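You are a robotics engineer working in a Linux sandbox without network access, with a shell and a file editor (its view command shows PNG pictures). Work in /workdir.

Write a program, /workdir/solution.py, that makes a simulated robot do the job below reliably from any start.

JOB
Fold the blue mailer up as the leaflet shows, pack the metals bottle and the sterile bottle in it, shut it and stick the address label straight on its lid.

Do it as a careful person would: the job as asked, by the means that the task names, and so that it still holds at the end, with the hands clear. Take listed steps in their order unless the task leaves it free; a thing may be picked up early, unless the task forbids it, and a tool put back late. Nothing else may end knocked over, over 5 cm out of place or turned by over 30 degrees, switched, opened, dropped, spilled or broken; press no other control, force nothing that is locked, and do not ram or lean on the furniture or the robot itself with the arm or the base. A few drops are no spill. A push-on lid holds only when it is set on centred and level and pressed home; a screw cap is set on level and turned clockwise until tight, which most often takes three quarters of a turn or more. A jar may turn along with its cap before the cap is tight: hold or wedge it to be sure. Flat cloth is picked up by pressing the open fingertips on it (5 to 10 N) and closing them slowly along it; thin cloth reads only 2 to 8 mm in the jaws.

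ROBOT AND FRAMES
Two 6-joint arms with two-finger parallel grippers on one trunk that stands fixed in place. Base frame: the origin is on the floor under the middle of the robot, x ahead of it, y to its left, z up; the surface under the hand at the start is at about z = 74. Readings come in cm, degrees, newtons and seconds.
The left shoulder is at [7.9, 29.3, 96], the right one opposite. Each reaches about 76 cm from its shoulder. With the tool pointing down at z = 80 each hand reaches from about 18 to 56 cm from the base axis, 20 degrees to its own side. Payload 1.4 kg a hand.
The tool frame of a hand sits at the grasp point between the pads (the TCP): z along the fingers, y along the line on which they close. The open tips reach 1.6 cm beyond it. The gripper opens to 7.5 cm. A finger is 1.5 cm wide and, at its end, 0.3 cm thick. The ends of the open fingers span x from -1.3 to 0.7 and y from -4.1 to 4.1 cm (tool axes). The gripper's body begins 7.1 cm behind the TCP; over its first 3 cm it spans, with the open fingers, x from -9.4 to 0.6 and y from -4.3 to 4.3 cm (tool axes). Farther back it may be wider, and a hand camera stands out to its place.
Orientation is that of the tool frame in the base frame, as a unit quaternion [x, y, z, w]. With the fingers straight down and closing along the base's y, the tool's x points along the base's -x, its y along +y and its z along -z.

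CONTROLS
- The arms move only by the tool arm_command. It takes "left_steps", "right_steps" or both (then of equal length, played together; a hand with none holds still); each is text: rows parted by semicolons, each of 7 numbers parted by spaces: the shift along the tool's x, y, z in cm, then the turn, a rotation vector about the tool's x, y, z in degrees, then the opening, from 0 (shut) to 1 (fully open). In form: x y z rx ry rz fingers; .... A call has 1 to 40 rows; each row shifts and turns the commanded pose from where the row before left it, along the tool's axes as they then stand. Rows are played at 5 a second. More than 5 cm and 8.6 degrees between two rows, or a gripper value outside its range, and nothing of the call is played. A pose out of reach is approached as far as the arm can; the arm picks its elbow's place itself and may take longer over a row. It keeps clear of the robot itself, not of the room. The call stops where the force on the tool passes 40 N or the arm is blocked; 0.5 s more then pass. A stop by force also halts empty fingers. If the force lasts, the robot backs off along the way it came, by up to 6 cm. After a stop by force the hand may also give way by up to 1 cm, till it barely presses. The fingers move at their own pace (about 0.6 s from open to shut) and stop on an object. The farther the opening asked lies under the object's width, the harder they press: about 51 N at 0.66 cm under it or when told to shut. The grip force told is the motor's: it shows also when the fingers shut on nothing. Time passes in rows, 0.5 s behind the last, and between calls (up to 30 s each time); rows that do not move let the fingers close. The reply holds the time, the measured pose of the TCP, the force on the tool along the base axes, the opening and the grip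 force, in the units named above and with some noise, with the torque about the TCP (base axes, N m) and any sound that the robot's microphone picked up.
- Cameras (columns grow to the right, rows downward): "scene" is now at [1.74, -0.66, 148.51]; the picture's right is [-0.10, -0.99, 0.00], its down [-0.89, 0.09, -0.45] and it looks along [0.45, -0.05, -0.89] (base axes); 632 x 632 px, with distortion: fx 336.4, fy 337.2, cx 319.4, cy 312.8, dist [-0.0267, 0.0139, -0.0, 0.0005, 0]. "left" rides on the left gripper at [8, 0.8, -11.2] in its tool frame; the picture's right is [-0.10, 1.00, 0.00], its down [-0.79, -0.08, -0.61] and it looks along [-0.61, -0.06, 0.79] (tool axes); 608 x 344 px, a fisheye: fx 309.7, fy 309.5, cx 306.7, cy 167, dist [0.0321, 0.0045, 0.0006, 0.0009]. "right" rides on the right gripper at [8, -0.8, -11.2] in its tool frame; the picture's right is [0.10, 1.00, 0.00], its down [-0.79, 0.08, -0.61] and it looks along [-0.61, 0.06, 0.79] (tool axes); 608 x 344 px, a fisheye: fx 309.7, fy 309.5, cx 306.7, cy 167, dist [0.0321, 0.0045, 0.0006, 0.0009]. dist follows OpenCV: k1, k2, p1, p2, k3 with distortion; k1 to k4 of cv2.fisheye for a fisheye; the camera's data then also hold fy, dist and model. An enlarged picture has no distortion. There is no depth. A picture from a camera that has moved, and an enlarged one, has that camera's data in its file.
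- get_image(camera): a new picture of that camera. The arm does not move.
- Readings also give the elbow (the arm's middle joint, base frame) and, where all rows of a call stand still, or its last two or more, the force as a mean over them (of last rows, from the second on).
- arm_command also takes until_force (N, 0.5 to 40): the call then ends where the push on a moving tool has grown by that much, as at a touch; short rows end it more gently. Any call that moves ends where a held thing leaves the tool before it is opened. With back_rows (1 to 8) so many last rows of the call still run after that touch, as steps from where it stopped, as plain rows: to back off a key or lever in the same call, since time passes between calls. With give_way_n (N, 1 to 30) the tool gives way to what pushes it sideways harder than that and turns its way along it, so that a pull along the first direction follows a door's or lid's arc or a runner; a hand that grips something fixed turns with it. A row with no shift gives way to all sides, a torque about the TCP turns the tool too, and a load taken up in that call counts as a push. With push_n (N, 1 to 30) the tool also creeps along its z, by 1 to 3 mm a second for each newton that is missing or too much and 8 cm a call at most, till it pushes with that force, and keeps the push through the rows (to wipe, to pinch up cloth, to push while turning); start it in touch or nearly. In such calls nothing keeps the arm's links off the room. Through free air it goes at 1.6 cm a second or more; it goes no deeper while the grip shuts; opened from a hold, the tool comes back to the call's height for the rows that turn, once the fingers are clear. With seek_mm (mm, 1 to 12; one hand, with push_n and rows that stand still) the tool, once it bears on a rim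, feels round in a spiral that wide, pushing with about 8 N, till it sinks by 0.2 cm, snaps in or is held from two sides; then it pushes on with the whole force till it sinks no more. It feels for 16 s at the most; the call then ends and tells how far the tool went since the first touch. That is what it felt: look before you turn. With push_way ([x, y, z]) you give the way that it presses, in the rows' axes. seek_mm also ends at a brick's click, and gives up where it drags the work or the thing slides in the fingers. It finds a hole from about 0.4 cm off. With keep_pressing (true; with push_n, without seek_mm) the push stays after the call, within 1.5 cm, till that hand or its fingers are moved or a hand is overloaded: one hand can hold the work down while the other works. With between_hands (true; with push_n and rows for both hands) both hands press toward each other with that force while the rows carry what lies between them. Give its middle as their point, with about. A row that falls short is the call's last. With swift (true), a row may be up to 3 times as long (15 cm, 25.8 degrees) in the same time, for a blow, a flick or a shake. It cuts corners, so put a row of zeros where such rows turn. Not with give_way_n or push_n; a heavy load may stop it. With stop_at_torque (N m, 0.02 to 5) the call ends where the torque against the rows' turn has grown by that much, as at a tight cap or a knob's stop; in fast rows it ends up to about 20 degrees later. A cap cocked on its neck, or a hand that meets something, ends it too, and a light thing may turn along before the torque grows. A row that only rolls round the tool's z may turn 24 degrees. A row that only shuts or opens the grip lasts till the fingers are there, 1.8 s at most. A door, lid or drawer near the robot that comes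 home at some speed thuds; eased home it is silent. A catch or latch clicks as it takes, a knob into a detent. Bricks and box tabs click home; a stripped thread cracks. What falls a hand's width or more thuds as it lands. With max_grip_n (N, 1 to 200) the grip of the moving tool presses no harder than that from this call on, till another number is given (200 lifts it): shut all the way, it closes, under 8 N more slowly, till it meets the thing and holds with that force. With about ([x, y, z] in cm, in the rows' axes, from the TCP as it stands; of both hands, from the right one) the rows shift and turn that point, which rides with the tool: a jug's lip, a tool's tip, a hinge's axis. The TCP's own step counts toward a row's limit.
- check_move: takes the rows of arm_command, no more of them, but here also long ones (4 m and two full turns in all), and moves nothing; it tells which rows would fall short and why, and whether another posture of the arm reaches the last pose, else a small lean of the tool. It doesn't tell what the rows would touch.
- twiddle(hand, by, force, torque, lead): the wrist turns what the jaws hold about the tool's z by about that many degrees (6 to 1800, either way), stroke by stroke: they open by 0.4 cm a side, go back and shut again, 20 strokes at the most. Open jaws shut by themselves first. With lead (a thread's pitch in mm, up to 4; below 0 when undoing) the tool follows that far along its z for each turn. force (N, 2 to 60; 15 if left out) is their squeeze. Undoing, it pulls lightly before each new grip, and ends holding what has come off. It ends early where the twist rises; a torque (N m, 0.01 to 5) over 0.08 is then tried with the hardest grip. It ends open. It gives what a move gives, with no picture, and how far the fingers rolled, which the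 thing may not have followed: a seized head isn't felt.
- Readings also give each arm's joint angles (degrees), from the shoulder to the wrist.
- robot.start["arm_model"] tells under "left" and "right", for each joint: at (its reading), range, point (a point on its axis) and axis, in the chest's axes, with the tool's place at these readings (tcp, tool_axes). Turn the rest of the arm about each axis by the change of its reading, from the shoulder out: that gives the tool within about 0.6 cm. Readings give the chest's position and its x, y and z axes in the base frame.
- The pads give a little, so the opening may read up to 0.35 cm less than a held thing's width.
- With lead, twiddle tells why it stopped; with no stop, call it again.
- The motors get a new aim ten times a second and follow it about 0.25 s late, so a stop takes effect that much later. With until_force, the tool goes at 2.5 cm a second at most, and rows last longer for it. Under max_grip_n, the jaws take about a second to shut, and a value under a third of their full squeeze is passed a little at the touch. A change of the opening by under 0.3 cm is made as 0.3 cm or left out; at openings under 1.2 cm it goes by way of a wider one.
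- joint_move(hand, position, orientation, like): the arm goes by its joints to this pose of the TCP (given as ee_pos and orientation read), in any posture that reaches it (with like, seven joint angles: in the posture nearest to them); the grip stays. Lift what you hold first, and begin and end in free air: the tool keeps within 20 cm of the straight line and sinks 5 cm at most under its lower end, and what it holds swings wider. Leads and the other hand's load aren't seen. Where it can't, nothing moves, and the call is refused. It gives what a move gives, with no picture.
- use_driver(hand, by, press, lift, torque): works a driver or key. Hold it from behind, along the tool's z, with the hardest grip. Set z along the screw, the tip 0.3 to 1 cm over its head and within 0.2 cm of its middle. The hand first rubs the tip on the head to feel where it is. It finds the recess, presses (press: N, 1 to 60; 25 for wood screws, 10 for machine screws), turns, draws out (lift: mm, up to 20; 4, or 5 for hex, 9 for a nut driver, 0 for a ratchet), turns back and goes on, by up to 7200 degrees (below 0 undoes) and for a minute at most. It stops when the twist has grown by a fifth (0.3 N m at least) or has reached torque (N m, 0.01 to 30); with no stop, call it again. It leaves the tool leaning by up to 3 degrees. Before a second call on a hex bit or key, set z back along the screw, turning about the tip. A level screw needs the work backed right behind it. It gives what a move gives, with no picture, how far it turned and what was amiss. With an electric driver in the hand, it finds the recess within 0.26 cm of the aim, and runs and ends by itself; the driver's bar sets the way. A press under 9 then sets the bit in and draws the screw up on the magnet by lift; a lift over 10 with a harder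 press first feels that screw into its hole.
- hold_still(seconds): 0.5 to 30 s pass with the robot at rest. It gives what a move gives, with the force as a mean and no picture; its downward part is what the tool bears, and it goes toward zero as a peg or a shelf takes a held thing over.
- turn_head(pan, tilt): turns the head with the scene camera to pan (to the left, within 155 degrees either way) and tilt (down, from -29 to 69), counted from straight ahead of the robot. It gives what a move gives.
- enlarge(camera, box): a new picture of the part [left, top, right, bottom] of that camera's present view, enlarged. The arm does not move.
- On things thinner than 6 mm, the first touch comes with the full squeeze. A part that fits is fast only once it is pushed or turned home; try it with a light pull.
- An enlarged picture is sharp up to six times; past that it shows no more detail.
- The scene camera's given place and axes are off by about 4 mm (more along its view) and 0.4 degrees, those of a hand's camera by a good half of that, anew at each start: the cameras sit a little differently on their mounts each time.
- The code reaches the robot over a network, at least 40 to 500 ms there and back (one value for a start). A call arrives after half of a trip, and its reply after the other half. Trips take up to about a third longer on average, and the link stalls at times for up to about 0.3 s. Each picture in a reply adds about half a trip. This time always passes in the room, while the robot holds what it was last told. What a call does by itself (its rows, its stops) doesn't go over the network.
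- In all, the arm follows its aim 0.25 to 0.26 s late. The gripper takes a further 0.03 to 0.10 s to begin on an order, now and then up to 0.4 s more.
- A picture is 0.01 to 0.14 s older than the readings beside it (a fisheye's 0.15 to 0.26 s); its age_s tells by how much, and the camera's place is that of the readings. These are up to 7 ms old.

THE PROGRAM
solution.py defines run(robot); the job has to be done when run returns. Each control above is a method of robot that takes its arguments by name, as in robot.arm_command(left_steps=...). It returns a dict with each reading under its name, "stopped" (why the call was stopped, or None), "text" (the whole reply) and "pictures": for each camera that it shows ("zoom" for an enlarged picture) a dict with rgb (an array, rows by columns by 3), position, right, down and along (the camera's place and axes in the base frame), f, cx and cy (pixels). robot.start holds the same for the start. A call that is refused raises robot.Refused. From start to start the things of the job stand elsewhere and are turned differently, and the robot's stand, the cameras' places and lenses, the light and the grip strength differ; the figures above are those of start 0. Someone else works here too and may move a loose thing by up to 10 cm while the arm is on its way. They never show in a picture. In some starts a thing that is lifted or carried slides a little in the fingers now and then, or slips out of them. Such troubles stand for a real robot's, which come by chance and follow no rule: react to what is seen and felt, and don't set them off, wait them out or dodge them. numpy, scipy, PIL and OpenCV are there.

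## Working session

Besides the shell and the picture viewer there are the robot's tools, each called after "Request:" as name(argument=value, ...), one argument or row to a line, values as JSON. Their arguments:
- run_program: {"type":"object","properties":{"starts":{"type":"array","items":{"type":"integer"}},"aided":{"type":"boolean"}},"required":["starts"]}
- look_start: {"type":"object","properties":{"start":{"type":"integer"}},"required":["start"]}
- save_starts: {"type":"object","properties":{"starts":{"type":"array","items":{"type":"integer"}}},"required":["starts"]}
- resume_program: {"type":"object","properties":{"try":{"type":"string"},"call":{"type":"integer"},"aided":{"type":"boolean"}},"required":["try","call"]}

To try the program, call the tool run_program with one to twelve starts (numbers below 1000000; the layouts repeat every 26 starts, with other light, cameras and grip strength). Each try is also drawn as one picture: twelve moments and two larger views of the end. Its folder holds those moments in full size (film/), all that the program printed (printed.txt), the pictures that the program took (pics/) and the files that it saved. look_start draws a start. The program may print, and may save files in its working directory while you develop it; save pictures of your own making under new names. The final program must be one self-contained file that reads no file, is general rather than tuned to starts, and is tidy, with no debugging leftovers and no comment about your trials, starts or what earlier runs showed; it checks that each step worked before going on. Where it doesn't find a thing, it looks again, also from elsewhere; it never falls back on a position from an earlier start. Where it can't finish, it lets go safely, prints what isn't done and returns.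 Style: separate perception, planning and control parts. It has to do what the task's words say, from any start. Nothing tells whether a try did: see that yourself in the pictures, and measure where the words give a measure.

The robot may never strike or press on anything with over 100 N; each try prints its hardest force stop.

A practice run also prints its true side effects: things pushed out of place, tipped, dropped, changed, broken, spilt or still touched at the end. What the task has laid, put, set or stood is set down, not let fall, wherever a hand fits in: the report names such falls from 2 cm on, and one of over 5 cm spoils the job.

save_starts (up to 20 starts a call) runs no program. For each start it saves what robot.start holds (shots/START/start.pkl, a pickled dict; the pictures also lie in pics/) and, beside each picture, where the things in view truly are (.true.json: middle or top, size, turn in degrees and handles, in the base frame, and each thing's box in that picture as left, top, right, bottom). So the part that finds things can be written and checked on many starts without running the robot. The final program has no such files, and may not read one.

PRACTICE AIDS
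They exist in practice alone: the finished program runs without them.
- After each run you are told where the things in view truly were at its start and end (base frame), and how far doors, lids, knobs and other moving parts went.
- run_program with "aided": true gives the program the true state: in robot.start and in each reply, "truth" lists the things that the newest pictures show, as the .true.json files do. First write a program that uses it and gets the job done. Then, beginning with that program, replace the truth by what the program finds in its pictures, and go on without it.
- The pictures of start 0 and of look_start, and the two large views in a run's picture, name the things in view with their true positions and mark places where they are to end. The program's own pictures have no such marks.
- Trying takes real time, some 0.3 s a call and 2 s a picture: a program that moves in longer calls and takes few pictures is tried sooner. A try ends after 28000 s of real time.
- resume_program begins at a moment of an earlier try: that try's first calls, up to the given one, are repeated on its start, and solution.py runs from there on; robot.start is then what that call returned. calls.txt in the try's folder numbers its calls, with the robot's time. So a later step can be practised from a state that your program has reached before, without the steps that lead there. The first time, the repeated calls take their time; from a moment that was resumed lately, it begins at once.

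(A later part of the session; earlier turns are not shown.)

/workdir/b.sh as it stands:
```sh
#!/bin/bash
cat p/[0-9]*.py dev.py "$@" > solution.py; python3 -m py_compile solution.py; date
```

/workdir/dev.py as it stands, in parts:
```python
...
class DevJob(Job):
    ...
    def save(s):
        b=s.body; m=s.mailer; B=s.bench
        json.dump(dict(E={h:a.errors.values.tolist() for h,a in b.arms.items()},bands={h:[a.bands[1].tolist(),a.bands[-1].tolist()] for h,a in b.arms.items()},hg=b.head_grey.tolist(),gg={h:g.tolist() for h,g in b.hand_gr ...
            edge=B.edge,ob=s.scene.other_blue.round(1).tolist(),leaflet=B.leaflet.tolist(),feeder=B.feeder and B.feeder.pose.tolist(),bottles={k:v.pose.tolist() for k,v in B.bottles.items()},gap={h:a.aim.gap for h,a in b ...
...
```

View /workdir/sheet.png

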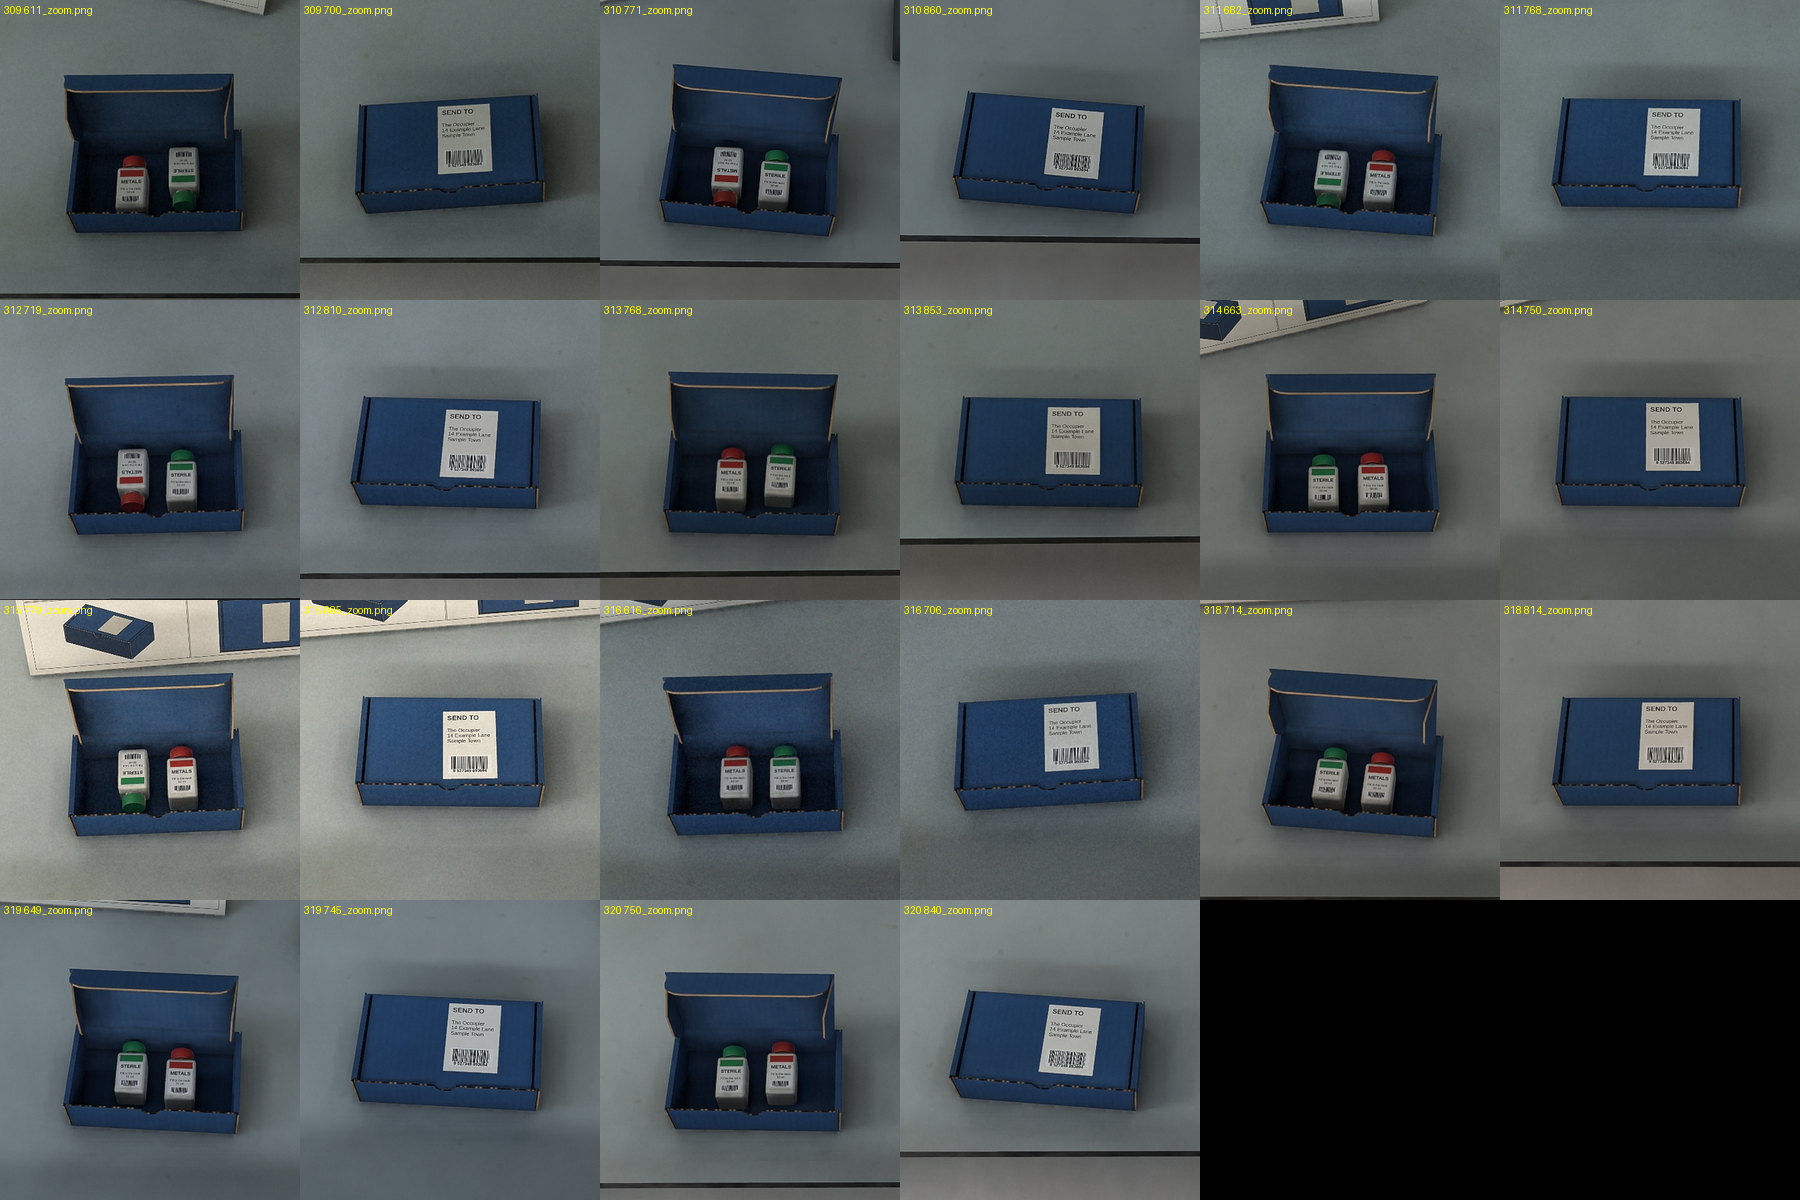

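```bash
cd /workdir && sed -n 1,233p p/50_job.py
```

```text
# ======================================================================================================
# The job
# ======================================================================================================

BOTTLES = tuple(CAP_CHANNEL)
HEAD_TILT = 62
TUCK_REST = 58
TUCK_ENOUGH = 43


def both(parts, value):
    return {f'{hand} {part}': value for hand in HANDS for part in parts}


class Job:
    """The steps in their order. Each is checked with the cameras, and tried again if it didn't work."""

    def __init__(self, body):
        self.body, self.scene = body, Scene(body)
        self.hands, self.bench = Hands(body, self.scene), self.scene.bench
        self.chains = {hand: arm.chain for hand, arm in body.arms.items()}

    @property
    def mailer(self):
        return self.scene.mailer

    @property
    def angles(self):
        return self.scene.mailer.angles

    def expect(self, angles):
        self.scene.mailer = self.mailer.folded(angles)

    def steps(self):
        return {'finding the things': self.survey,
                'laying the blank square': self.lay_out,
                'checking the arms against the blank': self.calibrate,
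                'raising the front and back walls': self.raise_walls,
                'turning the ears in': self.fold_ears,
                'rolling the side walls': self.roll_sides,
                'folding the wings and the tuck flap': self.fold_lid_flaps,
                'packing the bottles': self.pack,
                'shutting the lid': self.shut,
                'sticking the label on': self.stick_label}

    def run(self):
        left = self.steps()
        try:
            for name, step in self.steps().items():
                step()
                del left[name]
        except Exception as trouble:
            print(f'Stopped because {trouble}. Not done: {", ".join(left)}.')
            self.hands.withdraw()
        with contextlib.suppress(Trouble):
            self.hands.park()

    # ---- What the steps share ----

    def attempt(self, action, *arguments):
        """Tells whether an action went through; if it didn't, the hands have backed off."""
        try:
            action(*arguments)
        except Trouble:
            self.hands.withdraw()
            return False
        return True

    def insist(self, fault, work, look, done, passable=None, tries=4):
        """Works and looks till the work is done; after the last try a passable result will do."""
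        for _ in range(tries):
            if done():
                return
            self.attempt(work)
            if not self.attempt(look):
                look()
        if not (passable or done)():
            raise Trouble(fault)

    def look(self, ranges=None, guesses=({},)):
        self.hands.rest()
        if self.scene.look(ranges, guesses) < 0.85:
            self.hands.park()
            turn = 60 if self.angles['front'] > 65 else 180
            self.scene.mailer = self.scene.finder(self.body.overview()).search(self.mailer, 25, turn)
            if self.scene.look(ranges, guesses) < 0.7:
                raise Trouble('the mailer does not look as it should')
        if self.angles['base'] > 30:
            self.hands.set_level()
            self.hands.rest()
            self.scene.look(ranges, guesses)

    def find(self, *names):
        """Looks for things; for those that aren't seen at once, again with the head turned and the arms elsewhere."""
        for out, pan in ((8, 0), (0, 14), (10, -14)):
            self.hands.park(out)
            view = self.body.turn_head(pan, HEAD_TILT)
            names = [name for name in names if not self.scene.find(view, name)]
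            if not names:
                break
        if pan:
            self.body.turn_head(0, HEAD_TILT)
        if names:
            raise Trouble(f'the {names[0]} is not to be seen')

    def hand_for(self, thing):
        return 'left' if thing.origin[1] > self.mailer.origin[1] else 'right'

    def set_aside(self, name, card, suits):
        bottle, others = self.bench.bottles[name], self.bench.balls(name)
        hand = self.hand_for(bottle)
        plan = plan_carry(self.chains[hand], hand, bottle, spots_aside(hand, bottle, self.bench, others, card, suits),
                          ASIDE_LEANS, np.vstack([others, card_balls(self.mailer, 0.6)]))
        if not plan:
            raise Trouble(f'the {name} is out of reach')
        self.hands.carry(name, plan)

    def clear_away(self, path, needs):
        """Sets aside the bottles that are in the way of the mailer on a path, or of the hands' aims."""
        card = np.vstack([pose.cloud()[::3] for pose in path])

        def clear(bottle):
            return not in_the_way(self.chains, bottle, card, needs)

        for name in [name for name, bottle in self.bench.bottles.items() if not is_inside(self.mailer, bottle)]:
            self.insist(f'the {name} is in the way', lambda: self.set_aside(name, card, clear), lambda: self.find(name),
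                        lambda: clear(self.bench.bottles[name]), lambda: True, tries=2)

    def make_room(self, needs, hands=HANDS, from_edge=6.0, ample=9.0):
        """Moves the mailer and the bottles as a step needs it, and gives the hand that suits the step best.

        Needs gives the aims of the step for a mailer and a leading hand.
        """
        for _ in range(3):
            start = self.mailer
            square = start.moved(*start.origin[:2], FACING) if abs(wrap(start.yaw - FACING)) > 6 else start
            places = {hand: best_place(self.chains, square, self.bench, needs(square, hand), from_edge, ample) for hand in hands}
            hand = min(hands, key=lambda each: places[each][1])
            goal = places[hand][0]
            path = straight_path(start, goal.world(MIDDLE), wrap(goal.yaw - start.yaw))
            self.clear_away(path, needs(goal, hand))
            if not goal.near(start, 1, 1):
                self.attempt(self.move_mailer, path)
                self.look()
            if goal.near(self.mailer, 2.5, 7):
                break
        return hand

    def move_mailer(self, path):
        if self.angles['lid'] > 20 and min(self.angles[f'{hand} outer'] for hand in HANDS) > 80:
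            self.hands.shift(path)
        elif self.angles['front'] > 65:
            self.hands.tow(towing_hand(self.chains, path, self.bench.balls()), path)
        else:
            self.hands.slide(sliding_stroke(path), path, 11)

    # ---- Getting ready ----

    def survey(self):
        self.hands.park()
        self.scene.survey_bench(self.body.turn_head(0, HEAD_TILT))
        self.find('mailer', 'label', *BOTTLES)

    def lay_out(self):
        """Turns the blank's front wall to the robot, which takes a fingertip of each hand."""
        goal = best_place(self.chains, Mailer(40, 4, FACING), self.bench, {}, FRONT_ON_TABLE)[0]

        def work():
            slip = np.clip(0.4 * wrap(FACING - self.mailer.yaw), -12, 12)
            path = turning_path(self.mailer, goal.moved(*goal.origin[:2], FACING + slip), self.bench)
            stroke = turning_stroke(self.chains, path, self.bench)
            self.clear_away(path, stroke)
            self.hands.slide(stroke, path, 9)

        self.insist('the blank does not turn', work, self.look, lambda: goal.near(self.mailer, 5, 7),
                    lambda: goal.near(self.mailer, 12, 20), tries=10)

    def calibrate(self):
        """Finds the head camera's error, and each arm's from its camera's pictures of the flat blank."""
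        def look():
            self.hands.park()
            self.scene.look()

        look()
        self.scene.calibrate_head()
        for hand in HANDS:
            misfits = []
            self.insist(f'the {hand} camera does not find the blank', lambda: misfits.append(self.hands.calibrate(hand)), look,
                        lambda: any(misfit < 1.0 for misfit in misfits), lambda: bool(misfits), tries=3)

    # ---- Folding ----

    def prise(self, flap, creases, hands, tops, enough, least, from_edge=6.0):
        """Lifts a flat flap till its creases keep so much of a bend that a finger gets under it."""
        ways = itertools.chain(itertools.product([0.6], tops), itertools.cycle(itertools.product((1.1, 1.1, 0.6), tops[-1:])))

        def work():
            spread, top = next(ways)
            hand = self.make_room(lambda mailer, each: Prising(mailer, each, flap).needs(top), hands, from_edge)
            self.hands.prise(Prising(self.mailer, hand, flap), spread, top)

        def lifted(angle):
            return lambda: sum(self.angles[name] for name in creases) >= angle

        self.insist(f'the {creases[0]} flap does not come up', work, lambda: self.look(dict.fromkeys(creases, (0, 36))),
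                    lifted(enough), lifted(least), tries=8)

    def fold_wall(self, fold, enough, least, ear_angle=None):
        """Pushes the front or the back wall round; past upright its ears meet the side flaps and bend outward."""
        name, ears = fold.panel, [f'{fold.panel} ear']

        def work():
            hand = self.make_room(fold.needs)
            other, excess = OTHER[hand], 0.0
            if name == 'front' and self.angles[name] < 30:
                on_base = self.mailer.aim((SIDE[hand] * 5.5, -2, 0), attitude(hand, *fold.keys[0][3:]), 0)
                excess = self.hands.touch_off(hand, on_base)
                self.hands.rest([hand])
            self.hands.pin({other: fold.pin(self.mailer, other)}, fold.force, OPEN_APPROACH)
            self.hands.push_round(fold, hand, excess * Z)
            self.expect({name: max(rest_after(fold.keys[-1][0]), self.angles[name])})
            self.expect(both(ears, ear_angle) if ear_angle else {})
            self.hands.rest([hand])
            self.hands.unpin([other], OPEN_APPROACH)

        ranges = {name: (0, 110)} | both(ears, (-60, 30))
        if name == 'back':
            ranges |= {'lid': (-18, 30)} | both(['wing'], (-18, 42))
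        self.insist(f'the {name} wall does not stay up', work, lambda: self.look(ranges),
                    lambda: self.angles[name] >= enough, lambda: self.angles[name] >= least)
```

```bash
cd /workdir && ls runs/157_start317/pics | grep png | awk '{printf "%s ", $0}' ; echo; cut -c1-110 runs/157_start317/calls.txt | sed -n 1,5p; grep -n -i "stop\|force" runs/157_start317/calls.txt | cut -c1-160 | head -20; cat r.sh m.py
```

```text
000_left.png 000_right.png 000_scene.png 005_scene.png 006_scene.png 011_scene.png 012_zoom.png 013_zoom.png 014_zoom.png 015_zoom.png 019_left.png 026_zoom.png 035_scene.png 036_zoom.png 040_left.png 047_zoom.png 055_scene.png 056_zoom.png 060_zoom.png 073_zoom.png 077_zoom.png 078_zoom.png 082_left.png 085_left.png 089_left.png 092_left.png 096_left.png 099_left.png 103_left.png 106_left.png 110_left.png 111_zoom.png 113_zoom.png 117_right.png 120_right.png 124_right.png 127_right.png 130_right.png 134_right.png 137_right.png 141_right.png 144_right.png 145_zoom.png 147_zoom.png 151_zoom.png 161_zoom.png 163_zoom.png 174_zoom.png 177_zoom.png 191_zoom.png 194_zoom.png 204_zoom.png 206_zoom.png 216_zoom.png 218_zoom.png 228_zoom.png 230_zoom.png 239_zoom.png 249_zoom.png 251_zoom.png 279_zoom.png 283_zoom.png 296_zoom.png 299_zoom.png 308_zoom.png 316_zoom.png 348_zoom.png 350_zoom.png 357_zoom.png 360_zoom.png 380_zoom.png 382_zoom.png 389_zoom.png 391_zoom.png 412_zoom.png 414_zoom.png 421_zoom.png 423_zoom.png 442_zoom.png 445_zoom.png 452_zoom.png 454_zoom.png 473_zoom.png 
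1 2.2 s arm_command
2 5.1 s arm_command
3 6.4 s turn_head
4 6.6 s get_image
5 6.8 s get_image
#!/bin/bash
# r.sh first last [run call] [python lines run before play]
S=None; [ -n "$3" ] && S=$(sed 's/null/None/g' $(ls -d runs/$3*|head -1)/state$(printf %04d $4).json)
printf 'S=%s\ndef run(robot):\n    global LOUD,DETAIL\n    j=begin(robot,S); b=j.body\n    %s\n    j.play(%s,%s)\n' "$S" "${5:-pass}" $1 $2 > exp/_r.py; ./b.sh exp/_r.py
#!/usr/bin/env python3
# m.py 'run:call:first:last[:python]' ...   one solution.py for several resume points, told apart by the robot's time
import sys,glob,json,re,subprocess
out='SPECS=[]\n'
for i,spec in enumerate(sys.argv[1:]):
    run,call,first,last,*code=spec.split(':',4); call=int(call)
    d=sorted(glob.glob(f'runs/{run}')+glob.glob(f'runs/{run}_*'))[0]
    S=json.load(open(f'{d}/state{call:04d}.json'))
    t=[float(l.split()[1]) for l in open(d+'/calls.txt') if l.split()[0]==str(call)][0]
    out+=f'def spec{i}(j,b):\n    global LOUD,DETAIL,LIMIT\n    {(code or ["pass"])[0]}\n    j.play({first},{last})\nSPECS.append(({t},{S!r},spec{i}))\n'
out+='''def run(robot):
    t,S,f=min(SPECS,key=lambda s:abs(s[0]-robot.start['time']))
    j=begin(robot,S); j.body.n0=j.body.n
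    try: f(j,j.body)
    except Limit: print('LIMIT #%d'%j.body.n)
'''
open('exp/_r.py','w').write(out); subprocess.run(['./b.sh','exp/_r.py'])
```

```bash
cd /workdir && python3 - <<'E'
from PIL import Image,ImageDraw
N=[251,279,283,296,299,308,316,348,350,357,360,380,382,389,391,412,414,421,423,442,445,452,454,473]
W=300;S=Image.new('RGB',(W*6,W*4))
for k,n in enumerate(N):
    im=Image.open(f'runs/157_start317/pics/{n:03d}_zoom.png').convert('RGB').resize((W,W),Image.LANCZOS)
    ImageDraw.Draw(im).text((4,4),str(n),fill='yellow');S.paste(im,((k%6)*W,(k//6)*W))
S.save('t.png')
E
grep -n "BACK_OVER\|BACK_UP\|FRONT_OVER" -A6 p/30_planning.py | head -80; grep -n "class Fold" -A60 p/30_planning.py
```

```text
449:BACK_UP = Fold('back', [(8, 11.3, 16, 55, 15, 0), (30, 10, 15.5, 55, 10, 0), (50, 8, 14.5, 55, 0, 0), (80, 7, 12, 58, -10, 0),
450-                        (108, 6.5, 10.5, 55, -10, 0)],
451-               [(4, 0, 8), (4, 0, 0)], [(2, 1, -0.5), (10, 1, 0)], flat_pin(1, -2.3, 4.5, 38, 20), 20, 2, 1)
452:FRONT_OVER = Fold('front', [(8, 5.5, -10.1, 20, 25, 90), (45, 5.5, -9.6, 25, 25, 90), (72, 5.5, -9.2, 30, 24, 88),
453-                            (96, 5.5, -8.5, 32, 18, 85), (130, 5.5, -8.5, 35, 5, 80), (164, 5.5, -8.9, 35, 0, 75)],
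454-                  [(0, -1.8, 9), (0, -1.8, 1), (0, -1.8, 0)], [(0, -1.5, 0), (3, -1.5, 8)], flat_pin(3, 2.2, 4, 35), 20, 2, 0.8)
455:BACK_OVER = Fold('back', [(44, 7.5, 14.5, 55, 0, 0), (80, 6.5, 13, 58, -10, 0), (110, 6.5, 11.5, 55, -10, 0),
456-                          (134, 6.5, 9.6, 50, -10, 0), (154, 6.5, 9.2, 45, -10, 0)],
457-                 [(8, 0, 8), (8, 0, 0)], [(2, 1, 0), (11, 1, 3)], flat_pin(16.2, 0, 7.5, 38), 30, 2, 1)
458-BACK_EAR = Fold('back ear', [(-38, 13.4, 7.2, 50, 10, 0), (0, 13, 7.2, 50, 5, 0), (35, 13, 7.2, 50, 5, -15),
459-                             (70, 13, 7.2, 50, 20, -30), (105, 13, 7.2, 50, 40, -45), (150, 13, 7.2, 42, 50, -60)],
460-                [(7, 0, 10), (4, 0, 2)], [(3, 0, 2), (8, 0, 9)])
461-FRONT_EAR = Fold('front ear', [(-50, 13, -7.4, 20, 25, 50), (0, 13, -7.4, 25, 30, 45), (35, 13, -7.4, 32, 32, 45),
393:class Fold:
394-    """How shut fingers push a panel round its crease while the other hand, at its pin, holds the mailer down.
395-
396-    Each key holds the panel's angle, the flat place (u, v) that is touched, and the tool's attitude. Before and after
397-    are shifts from the first and the last aim. Each u is counted toward the pushing hand's own side.
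398-    """
399-
400-    panel: str
401-    keys: list
402-    before: list
403-    after: list
404-    pin: object = base_pin
405-    force: float = 24
406-    lead: int = 3
407-    speed: float = 1.2
408-    braced: bool = False
409-
410-    def name(self, hand):
411-        return self.panel if self.panel in PANELS else f'{hand} {self.panel}'
412-
413-    def in_reach(self, chain, mailer, hand):
414-        """This fold, with the least change of each key's attitude that keeps the arm from its limits."""
415-        changes = sorted(itertools.product((0, -8, 8, -16), range(-15, 31, 5), (0, -15, 15)),
416-                         key=lambda change: np.linalg.norm(np.multiply(change, (1, 1, 0.6))))
417-        name, keys = self.name(hand), []
418-        for angle, u, v, *lean in self.keys:
419-            place = mailer.folded({name: angle}).on(name, SIDE[hand] * u, v, -0.6)
420-            change = max(changes, key=lambda c: min(8, room(chain, mailer.aim(place, attitude(hand, *np.add(lean, c))))))
421-            keys.append((angle, u, v, *np.add(lean, change)))
422-        return dataclasses.replace(self, keys=keys)
423-
424-    def aims(self, mailer, hand):
425-        """Aims that lead to the panel, push it round, let it come back gently, and lead away."""
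426-        name, keys = self.name(hand), np.array(self.keys, float)
427-        _, crease, away, _ = PANELS[name]
428-        now, last = mailer.angles[name], keys[-1, 0]
429-
430-        def aim(angle, torque):
431-            u, v, *lean = [np.interp(angle, keys[:, 0], column) for column in keys[:, 1:].T]
432-            state, axes, spot = mailer.folded({name: angle}), attitude(hand, *lean), np.array([SIDE[hand] * u, v])
433-            place = behind_panel(state, name, spot, axes)
434-            place[2] = max(place[2], standoff(axes, Z) + 0.35)
435-            return mailer.aim(place, axes, 0, torque / ((spot - crease) @ away) * state.normal(name))
436-
437-        rest, binding = max(rest_after(last), now), 18 * (name in ('front', 'back'))
438-        forth = [aim(a, crease_torque(name, a, now) + np.interp(a, (126, 148), (0, binding)))
439-                 for a in np.r_[np.arange(min(keys[0, 0], now - 3), last - 2, 6), last]]
440-        back = [aim(a, 0.7 * crease_torque(name, a, rest)) for a in np.arange(last - 6, min(rest - 8, last - 7), -6)]
441-        return shifted(mailer, hand, forth[0], self.before), forth, back, shifted(mailer, hand, back[-1], self.after)
442-
443-    def needs(self, mailer, hand):
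444-        before, forth, _, after = self.aims(mailer.resting_on('base'), hand)
445-        return {hand: [before[-1], *forth[::5], forth[-1], after[-1]],
446-                OTHER[hand]: [self.pin(mailer, OTHER[hand]).but(push=-self.force * Z)]}
447-
448-
449-BACK_UP = Fold('back', [(8, 11.3, 16, 55, 15, 0), (30, 10, 15.5, 55, 10, 0), (50, 8, 14.5, 55, 0, 0), (80, 7, 12, 58, -10, 0),
450-                        (108, 6.5, 10.5, 55, -10, 0)],
451-               [(4, 0, 8), (4, 0, 0)], [(2, 1, -0.5), (10, 1, 0)], flat_pin(1, -2.3, 4.5, 38, 20), 20, 2, 1)
452-FRONT_OVER = Fold('front', [(8, 5.5, -10.1, 20, 25, 90), (45, 5.5, -9.6, 25, 25, 90), (72, 5.5, -9.2, 30, 24, 88),
453-                            (96, 5.5, -8.5, 32, 18, 85), (130, 5.5, -8.5, 35, 5, 80), (164, 5.5, -8.9, 35, 0, 75)],
```

View /workdir/t.png

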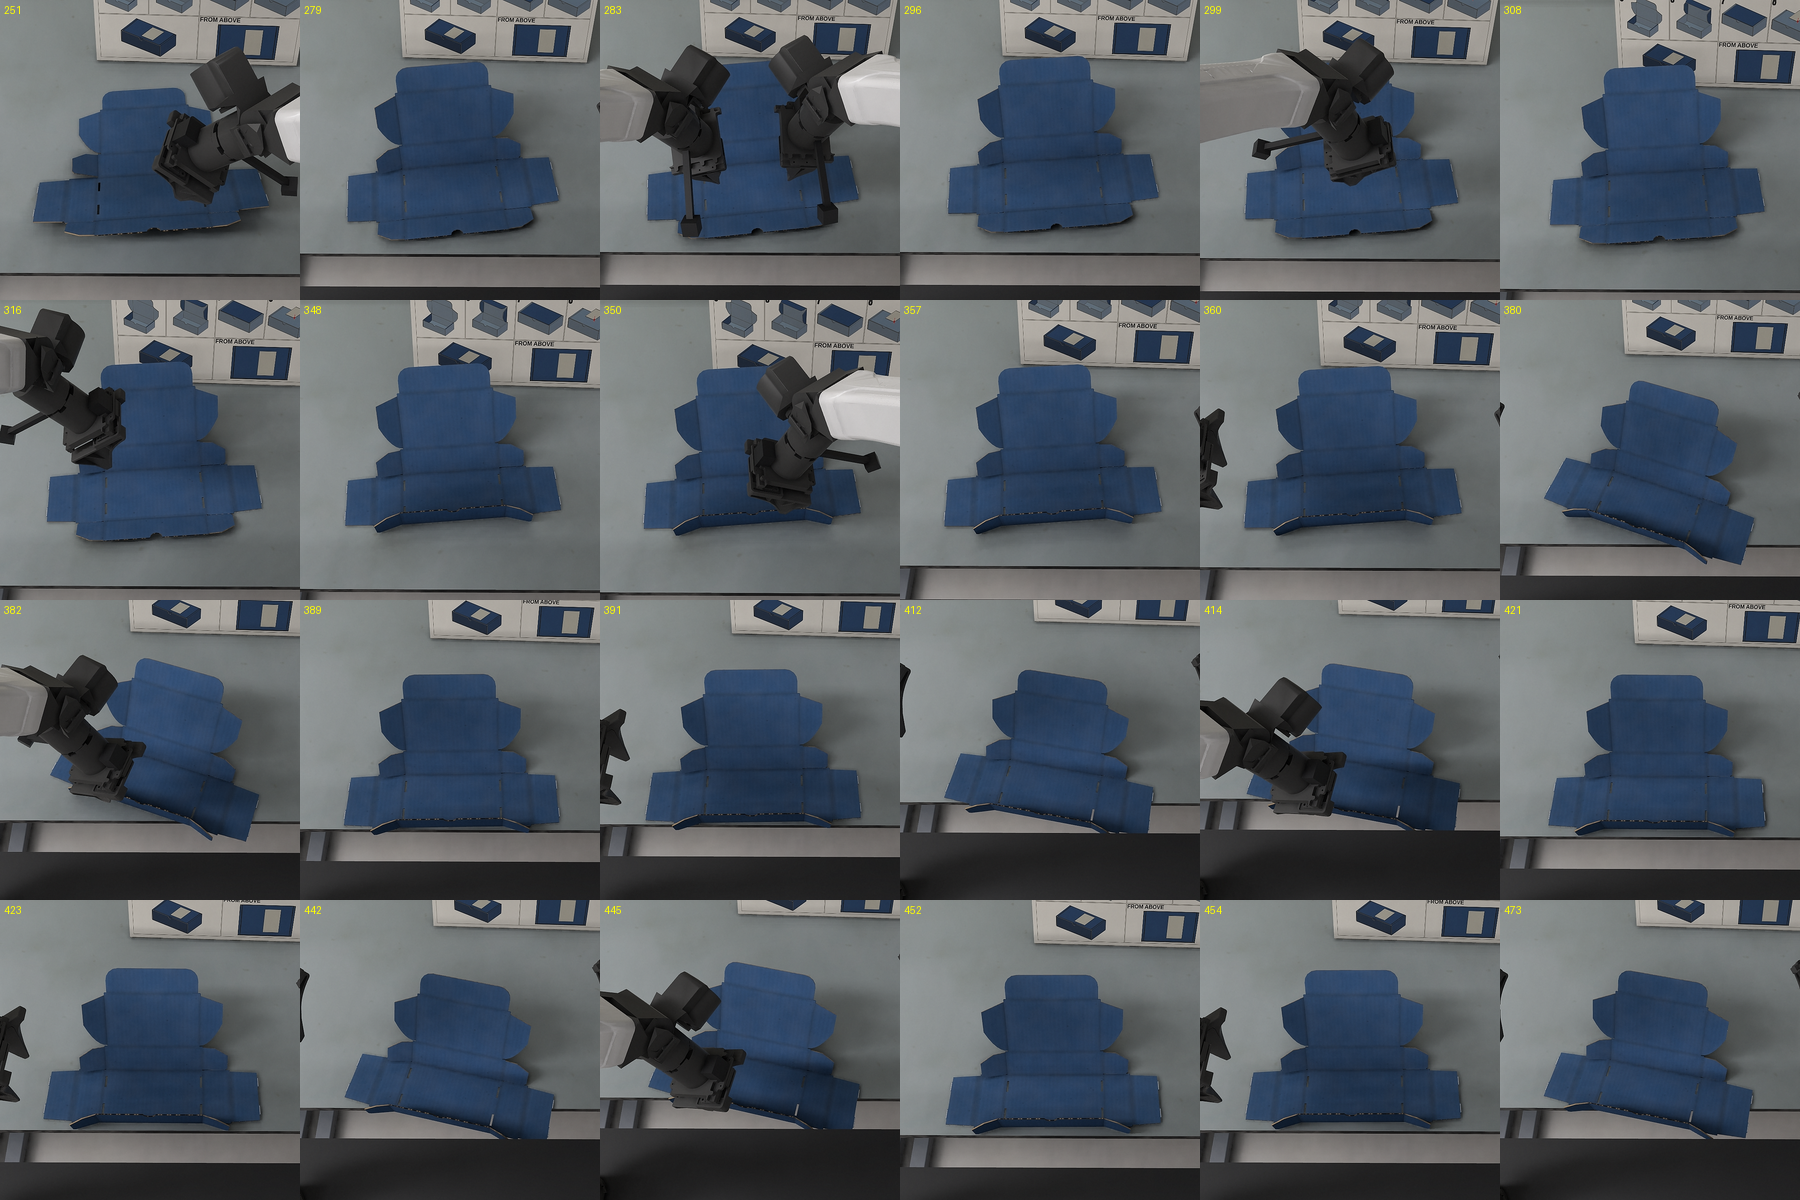

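```bash
cd /workdir && grep -n "def pin\b\|def pin(" -A75 p/48_hands.py; grep -n "def push_round" -A30 p/48_hands.py;  grep -n "def base_pin" -A12 p/30_planning.py; grep -n "def best_place" -A45 p/30_planning.py
```

```text
85:    def pin(self, aims, force, approach=PIN_APPROACH):
86-        """Holds the mailer down at each hand's aim; approach gives the shifts that lead there."""
87-        ways = {hand: shifted(self.scene.mailer, hand, aim, approach) for hand, aim in aims.items()}
88-        for hand, way in ways.items():
89-            self.travel(hand, way[0])
90-        self.scene.check_unmoved()
91-        self.body.move({hand: way[1:] for hand, way in ways.items()}, free=True)
92-        self.press(aims, force)
93-        self.scene.mailer = self.scene.mailer.resting_on('base')
94-
95-    def unpin(self, hands, approach=PIN_APPROACH):
96-        here = {hand: self.arms[hand].actual.but(gap=self.arms[hand].aim.gap) for hand in hands}
97-        self.body.move({hand: shifted(self.scene.mailer, hand, here[hand], [(0, 0, 0), *approach[::-1]]) for hand in hands})
98-
99-    def set_level(self):
100-        """Presses the base down again when the blank has tipped onto its back wall."""
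101-        mailer = self.scene.mailer
102-        hand = 'left' if mailer.origin[1] > 0 else 'right'
103-        self.pin({hand: base_pin(mailer, hand, 0, 2)}, 6, TIPPED_APPROACH)
104-        self.unpin([hand])
105-
106-    def slide(self, stroke, path, force):
107-        """Drags the mailer along a path, as far as the stroke goes, with fingertips that press on it."""
108-        self.pin({hand: aims[0] for hand, aims in stroke.items()}, force)
109-        lifts = {hand: (self.arms[hand].aim.tip - aims[0].tip) * Z for hand, aims in stroke.items()}
110-        self.body.move({hand: dragging([aim.but(lifts[hand]) for aim in aims], force) for hand, aims in stroke.items()}, rows=3)
111-        self.scene.mailer = path[min(map(len, stroke.values())) - 1].resting_on('base')
112-        self.unpin(stroke)
113-
114-    def take_front_wall(self, hand):
115-        aim = on_front_wall(self.scene.mailer, hand, 4.5)
116-        self.travel(hand, aim.but(6 * Z))
117-        self.scene.check_unmoved()
118-        self.body.move({hand: aim}, free=True)
119-        self.body.move({hand: aim.with_gap(0)}, rows=5)
120-        self.scene.mailer = self.scene.mailer.resting_on('base')
121-
122-    def leave_front_wall(self, hand):
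123-        here = self.arms[hand].actual
124-        self.body.move({hand: [here.but(gap=0), here.but(gap=4.5)]}, rows=4)
125-        self.body.move({hand: here.but(7 * Z, gap=4.5)})
126-
127-    def tow(self, hand, path):
128-        """Takes the mailer along a path by its front wall."""
129-        self.take_front_wall(hand)
130-        aims = [on_front_wall(pose, hand) for pose in path]
131-        self.body.move({hand: [aim.but(0.4 * Z) for aim in aims] + aims[-1:]}, speed=1, turn=3)
132-        self.scene.mailer = path[-1].resting_on('base')
133-        self.leave_front_wall(hand)
134-
135-    def shift(self, path):
136-        """Takes the folded box along a path between the two hands."""
137-        for hand in HANDS:
138-            self.travel(hand, at_side_wall(path[0], hand, 3).but(5 * Z))
139-        self.scene.check_unmoved()
140-        self.body.move({hand: at_side_wall(path[0], hand, 2) for hand in HANDS}, free=True)
141-        self.body.move({hand: [at_side_wall(path[0], hand)] + [at_side_wall(pose, hand, 0, 4) for pose in path]
142-                        for hand in HANDS}, rows=3)
143-        self.scene.mailer = path[-1]
144-        self.body.move({hand: [at_side_wall(path[-1], hand, off) for off in (0, 3)] for hand in HANDS}, rows=4)
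145-
146-    def touch_off(self, hand, aim):
147-        """How much too high the fingertips are read, as felt on the flat card under an aim."""
148-        low = aim.but(Z * (TABLE + CARD + standoff(aim.axes, Z) - aim.tip[2]))
149-        self.travel(hand, low.but(6 * Z))
150-        self.body.move({hand: low.but(1.2 * Z)}, free=True)
151-        self.body.move({hand: [low, low.but(-0.4 * Z, push=-3 * Z)]}, speed=0.4)
152-        excess = self.arms[hand].actual.tip[2] - low.tip[2]
153-        self.body.move({hand: low.but((excess + 1) * Z)}, speed=0.4)
154-        return excess
155-
156-    # ---- Folding ----
157-
158-    def prise(self, plan, spread, top):
159-        """Lifts the edge of a flat flap by tilting the hand up to top; spread is the room left between finger and edge."""
160-        hand, move, press = plan.hand, self.body.move, plan.press
183:    def push_round(self, fold, hand, shift=0 * Z):
184-        """Pushes a panel of the held mailer round its crease, with shifted aims; gives how far off the last the fingers ended."""
185-        mailer = self.scene.mailer
186-        before, forth, back, after = fold.in_reach(self.arms[hand].chain, mailer, hand).aims(mailer, hand)
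187-        self.travel(hand, before[0])
188-        self.body.move({hand: [aim.but(shift) for aim in before[1:]]}, free=True)
189-        forth = [aim.but(shift, push=aim.push) for aim in forth]
190-        relaxed = self.body.follow(hand, forth, fold.lead, fold.braced, speed=fold.speed)
191-        off = self.arms[hand].actual.tip - forth[-1].tip
192-        self.body.move({hand: back + after} | relaxed, speed=1.3)
193-        return off
194-
195-    def fold_tuck(self, hand):
196-        """Pushes the tuck flap round. A finger that stays high bore too near the crease, and is set farther out."""
197-        for out in (0, 0.8, 1.4):
198-            if self.push_round(TUCK, hand, -out * self.scene.mailer.axes[:, 1])[2] < 1:
199-                return
200-            self.scene.mailer = self.scene.mailer.folded({'tuck': 30})
201-        raise Trouble('the tuck flap does not go round')
202-
203-    def raise_side(self, wall):
204-        """Rolls a side wall over its ears, and keeps it between the jaws."""
205-        hand, other, move, mailer = wall.hand, OTHER[wall.hand], self.body.move, wall.mailer
206-        arm, wedge, roll, holding = self.arms[hand], wall.wedge(), wall.roll(), on_front_wall(mailer, other).but(push=-10 * Z)
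207-        self.take_front_wall(other)
208-        if mailer.angles[hand + ' outer'] < 30:
209-            self.travel(hand, wedge[0].but(5 * Z))
210-            move({hand: wedge[0]}, free=True)
211-            move({other: on_front_wall(mailer, other, 0, wall.TILT).but(0.3 * Z)}, turn=2)
212-            move({hand: wedge[1]}, speed=1.2)
213-            move({other: holding}, turn=2)
322:def base_pin(mailer, hand, out=4.6, gap=5.5, lean=0.0, forward=28.0):
323-    """Fingertips standing on the base, clear of raised walls."""
324-    axes = across(hand, lean, forward)
325-    return mailer.aim((SIDE[hand] * out, -0.5, CARD + standoff(axes, Z)), axes, gap)
326-
327-
328-def at_side_wall(mailer, hand, off=0.0, force=0.0):
329-    """Shut fingers so far off the outside of a side wall, or pressing on it."""
330-    return mailer.aim((SIDE[hand] * (9.9 + off), 0, 2.4), across(hand, 25, 20), 0, -SIDE[hand] * force * X)
331-
332-
333-def on_front_wall(mailer, hand, gap=0.0, tilt=0.0):
334-    """Jaws astride the front wall; a tilt lifts the mailer's far end, about the crease on the hand's own side."""
212:def best_place(chains, mailer, bench, needs, from_edge=6.0, ample=9.0):
213-    """Where the mailer is best moved to for a step, and what that costs.
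214-
215-    Needs holds each hand's aims in that step; ample is the room that the arms should have there.
216-    """
217-    card, fixed, loose = mailer.cloud()[::3], bench.fixed(), bench.loose()
218-
219-    def shift_cost(shift):
220-        ahead = mailer.origin[0] + shift[0] - bench.edge
221-        return ((4 + 0.2 * np.linalg.norm(shift)) * shift.any() + 30 * max(0, from_edge - ahead) + 1.5 * max(0, 8 - ahead)
222-                + 10 * max(0, 1.5 - distance(card + shift, fixed)) + 3 * (distance(card + shift, loose) < 1.5))
223-
224-    def cost(shift, total, limit):
225-        for hand, aims in needs.items():
226-            aims = [aim.but(shift, push=aim.push) for aim in aims]
227-            total += max(0, ample - min(room(chains[hand], aim) for aim in aims)) ** 2 / 10
228-            total += sum(max(0, -aim.push[2] - chains[hand].most_press(aim)) for aim in aims if aim.push[2] < -15)
229-            if total < limit:
230-                total += 6 * max(0, 2 - min(clearance(chains[hand], hand, aim, fixed) for aim in aims)) ** 1.5
231-        return total
232-
233-    shifts = np.vstack([np.zeros(3), grid(np.arange(30, 50), np.arange(-14, 23, 2), [TABLE]) - mailer.origin])
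234-    least, best = np.inf, None
235-    for first, shift in sorted(((shift_cost(shift), shift) for shift in shifts), key=lambda pair: pair[0]):
236-        total = cost(shift, first, least) if first < least else first
237-        if total < least:
238-            least, best = total, shift
239-    return mailer.moved(*(mailer.origin + best)[:2], mailer.yaw), least
240-
241-
242-# ---- Sliding the mailer ----
243-
244-MIDDLE = np.array([0, 4.0, 0])
245-PRESS_SPOTS = np.array([spot for spot in grid(np.arange(-16.5, 17, 3), np.arange(-7, 23, 2.9))
246-                        if (panel_at(spot + 2.7 * np.array([(cos(a), sin(a)) for a in range(15, 360, 30)])) >= 0).sum() > 10])
247-
248-
249-def in_the_way(chains, bottle, card, needs):
250-    """Whether a bottle is too near to some points of card, or to the aims that the hands need."""
251-    balls = bottle_balls(bottle)
252-    return distance(card, balls) < 1.0 or any(clearance(chains[hand], hand, aim, balls) < 1.5
253-                                              for hand, aims in needs.items() for aim in aims)
254-
255-
256-def dragging(aims, press):
257-    """Aims for fingertips that press on card and drag it along, with the force that this takes."""
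```

```bash
cd /workdir && sed -n 1,84p p/48_hands.py; grep -n "def follow" -A50 p/40_control.py; grep -n "def flat_pin" -A14 p/30_planning.py; grep -n "def most_press" -A14 p/*.py
```

```text
class Hands:
    """The moves that the job is made of. Each begins and ends in free air, unless it takes hold of something."""

    def __init__(self, body, scene):
        self.body, self.scene, self.arms = body, scene, body.arms

    # ---- Free air ----

    def travel(self, hand, aim, carrying=None, grip=Body.FULL_GRIP):
        """A move round whatever is in the way; carrying names a bottle that is in the hand."""
        arm, other = self.arms[hand], self.arms[OTHER[hand]]
        balls = np.vstack([card_balls(self.scene.mailer, 0.6), self.scene.bench.balls(carrying)])
        aim = within_reach(arm.chain, aim.with_gap(arm.aim.gap) if aim.gap is None else aim)
        surroundings = Surroundings(arm.chain, hand, other.chain, other.aim, balls)
        clear, speed, turn = (4.5, 2, 5) if carrying else (2.5, 3.5, 7.5)
        for _ in range(3):
            route = surroundings.route(arm.aim.but(), aim, clear)
            self.body.move({hand: route}, speed, turn, grip=grip, free=not carrying, holding=bool(carrying))
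            if np.linalg.norm(arm.aim.tip - aim.tip) < 3:
                return
        raise Trouble(f'the {hand} arm does not get through')

    def go(self, aims):
        for hand, aim in aims.items():
            if np.linalg.norm(self.arms[hand].aim.tip - aim.tip) > 3:
                self.travel(hand, aim)

    def rest(self, hands=HANDS):
        self.go({hand: rest_aim(hand, self.scene.mailer) for hand in hands})

    def park(self, out=0.0):
        self.go({hand: park_aim(hand, out) for hand in HANDS})

    def withdraw(self):
        """Stops pushing, lets go and backs off along the fingers, after a move that went wrong."""
        low = {hand: arm.actual.but(gap=arm.aim.gap) for hand, arm in self.arms.items() if arm.aim.tip[2] < TABLE + 16}
        with contextlib.suppress(Trouble):
            self.body.move(low, rows=4)
        for hand in low:
            with contextlib.suppress(Trouble):
                loose = self.arms[hand].actual.but(gap=min(JAW, self.arms[hand].gap + 1.5))
                self.body.move({hand: loose}, rows=5)
                self.body.move({hand: loose.but(3 * Z - 4 * loose.axes[:, 2])}, speed=1)

    def let_go(self, hand, gap):
        """Eases the grip and the push together and then opens the jaws; gives the aim at which the hand is left."""
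        arm = self.arms[hand]
        held, loose = arm.aim, arm.actual.but(gap=gap)
        easing = [held.toward(loose, part).with_gap(arm.gap - 0.33) for part in (0.25, 0.5, 0.7, 0.85)]
        self.body.move({hand: easing + [loose] * 4}, rows=1)
        return arm.aim

    def calibrate(self, hand):
        """Learns an arm's errors from its camera's pictures of the flat blank; gives their misfit in pixels."""
        arm, blank, sightings = self.arms[hand], self.scene.mailer, []
        for aim in sighting_aims(arm.chain, hand, blank, self.scene.bench.balls()):
            self.travel(hand, aim)
            sighting = Sighting(self.body.hand_view(hand), arm)
            if sighting.match(blank, arm.errors):
                sightings.append(sighting)
        self.scene.check_unmoved()
        if len(sightings) < 5:
            raise Trouble('too few pictures show the blank')
        errors, misfits = fit_arm(blank, sightings)
        arm.believe(errors)
        return np.mean(misfits)

    # ---- Pressing and sliding ----

    def press(self, aims, force):
        """Stands fingertips, which are just over their aims, on the card and keeps them pressing; after a stop, less hard."""
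        def bear(push, rows):
            for _ in range(2):
                self.body.move({hand: self.arms[hand].actual.but(gap=aim.gap, push=-push * Z) for hand, aim in aims.items()},
                               rows=rows)

        try:
            self.body.move({hand: [aim, aim.but(push=-0.7 * force * Z)] for hand, aim in aims.items()}, speed=0.5)
            bear(force, 2)
        except Stopped:
            bear(0.65 * force, 5)

184:    def follow(self, hand, aims, lead=2, braced=False, **options):
185-        """Takes a hand along aims against a load, never aiming far ahead of where it has got to.
186-
187-        If braced, the other hand, which holds the work, pushes back; gives the aim that relaxes it.
188-        """
189-        arm, reached, aimed = self.arms[hand], 0, -1
190-        holding = {OTHER[hand]: self.arms[OTHER[hand]].aim} if braced else {}
191-        tips = np.array([aim.tip for aim in aims])
192-        for _ in range(len(aims) // lead + 6):
193-            aimed, first = min(max(aimed, reached + lead), len(aims) - 1), max(aimed, reached - 1) + 1
194-            way = aims[min(first, aimed):aimed + 1]
195-            self.move({hand: way} | {other: [held.against(aim) for aim in way] for other, held in holding.items()},
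196-                      trimmed=True, **options)
197-            reached = int(np.linalg.norm(tips - arm.actual.tip, axis=1).argmin())
198-            if reached == len(aims) - 1:
199-                break
200-            if reached > aimed + 2:
201-                arm.trim *= 0
202-            else:
203-                arm.take_up_lag()
204-        return holding
205-
206-    def reset(self, hand):
207-        """Commands the arm's present pose outright, so that the robot's aim is known again."""
208-        arm = self.arms[hand]
209-        pose = arm.reading
210-        try:
211-            self.call('joint_move', hand=hand, position=pose[0].tolist(),
212-                      orientation=Rotation.from_matrix(pose[1]).as_quat().tolist())
213-        except self.robot.Refused:
214-            pose = arm.chain.pose(arm.q + arm.band)
215-        arm.sent, arm.command = pose, arm.chain.solve(*pose, arm.q)[0]
216-        arm.believe(arm.errors)
217-
218-    def _in_step(self, poses):
219-        """The hands' poses as lists of equal length, with steps that are too long divided."""
220-        rows, last = {hand: [] for hand in poses}, {hand: self.arms[hand].sent for hand in poses}
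221-        for i in range(max(map(len, poses.values()))):
222-            goal = {hand: way[min(i, len(way) - 1)] for hand, way in poses.items()}
223-            turn = {hand: rotvec_of(last[hand][1].T @ goal[hand][1]) for hand in poses}
224-            count = 1 + int(max(max(np.linalg.norm(goal[hand][0] - last[hand][0]) / 4.8,
225-                                    np.linalg.norm(turn[hand]) / 8.3) for hand in poses))
226-            for hand in poses:
227-                (p, r), (end, _, gap) = last[hand][:2], goal[hand]
228-                rows[hand] += [(p + (end - p) * k / count, r @ turn_of(turn[hand] * k / count), gap)
229-                               for k in range(1, count + 1)]
230-            last = goal
231-        return rows
232-
233-    def _play(self, poses, grip, holding):
234-        """Plays the poses. The robot also stops where mere card slips out of the jaws; from there the move goes on."""
356:def flat_pin(u, v, gap, lean, heading=0.0):
357-    """Gives the function that stands two fingertips on a flat panel; u is counted toward the hand's own side."""
358-    def pin(mailer, hand):
359-        axes = rot(Z, -SIDE[hand] * heading) @ attitude(hand, lean, 0, 90)
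360-        return mailer.aim((SIDE[hand] * u, v, CARD + standoff(axes, Z)), axes, gap)
361-    return pin
362-
363-
364-# ---- Folding ----
365-
366-def rest_after(angle):
367-    """The angle to which a crease springs back after it was bent so far."""
368-    return max(0.0, 0.55 * angle - 3.7)
369-
370-
p/10_geometry.py:319:    def most_press(self, aim):
p/10_geometry.py-320-        """The hardest press at an aim; for more the command would lead so far that the arm counts as blocked."""
p/10_geometry.py-321-        _, axes, jac = self.jacobian(self.closed_form(aim.tcp, aim.axes)[0])
p/10_geometry.py-322-        torque = jac.T @ np.r_[Z, np.cross(TIP * axes[:, 2], Z)] / 100
p/10_geometry.py-323-        return (self.MOST_LEAD - 1) / np.linalg.norm(jac[:3] @ (torque / self.STIFFNESS))
p/10_geometry.py-324-
p/10_geometry.py-325-    def load(self, q):
p/10_geometry.py-326-        """Roughly the torque (N m) that the arm's weight puts on each joint."""
p/10_geometry.py-327-        p, r, points, axes = self.links(q)
p/10_geometry.py-328-        masses = [(1, 1.4, points[1:3].mean(0)), (2, 1.0, points[2:4].mean(0)), (3, .45, points[4]),
p/10_geometry.py-329-                  (4, .4, points[5]), (5, .7, p + r @ np.array([-4, 0, -9.0]))]
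p/10_geometry.py-330-        torque = np.zeros(6)
p/10_geometry.py-331-        for joint, mass, centre in masses:
p/10_geometry.py-332-            arms = (centre - points[:joint + 1]) / 100
p/10_geometry.py-333-            torque[:joint + 1] += 9.81 * mass * (arms[:, 0] * axes[:joint + 1, 1] - arms[:, 1] * axes[:joint + 1, 0])
```

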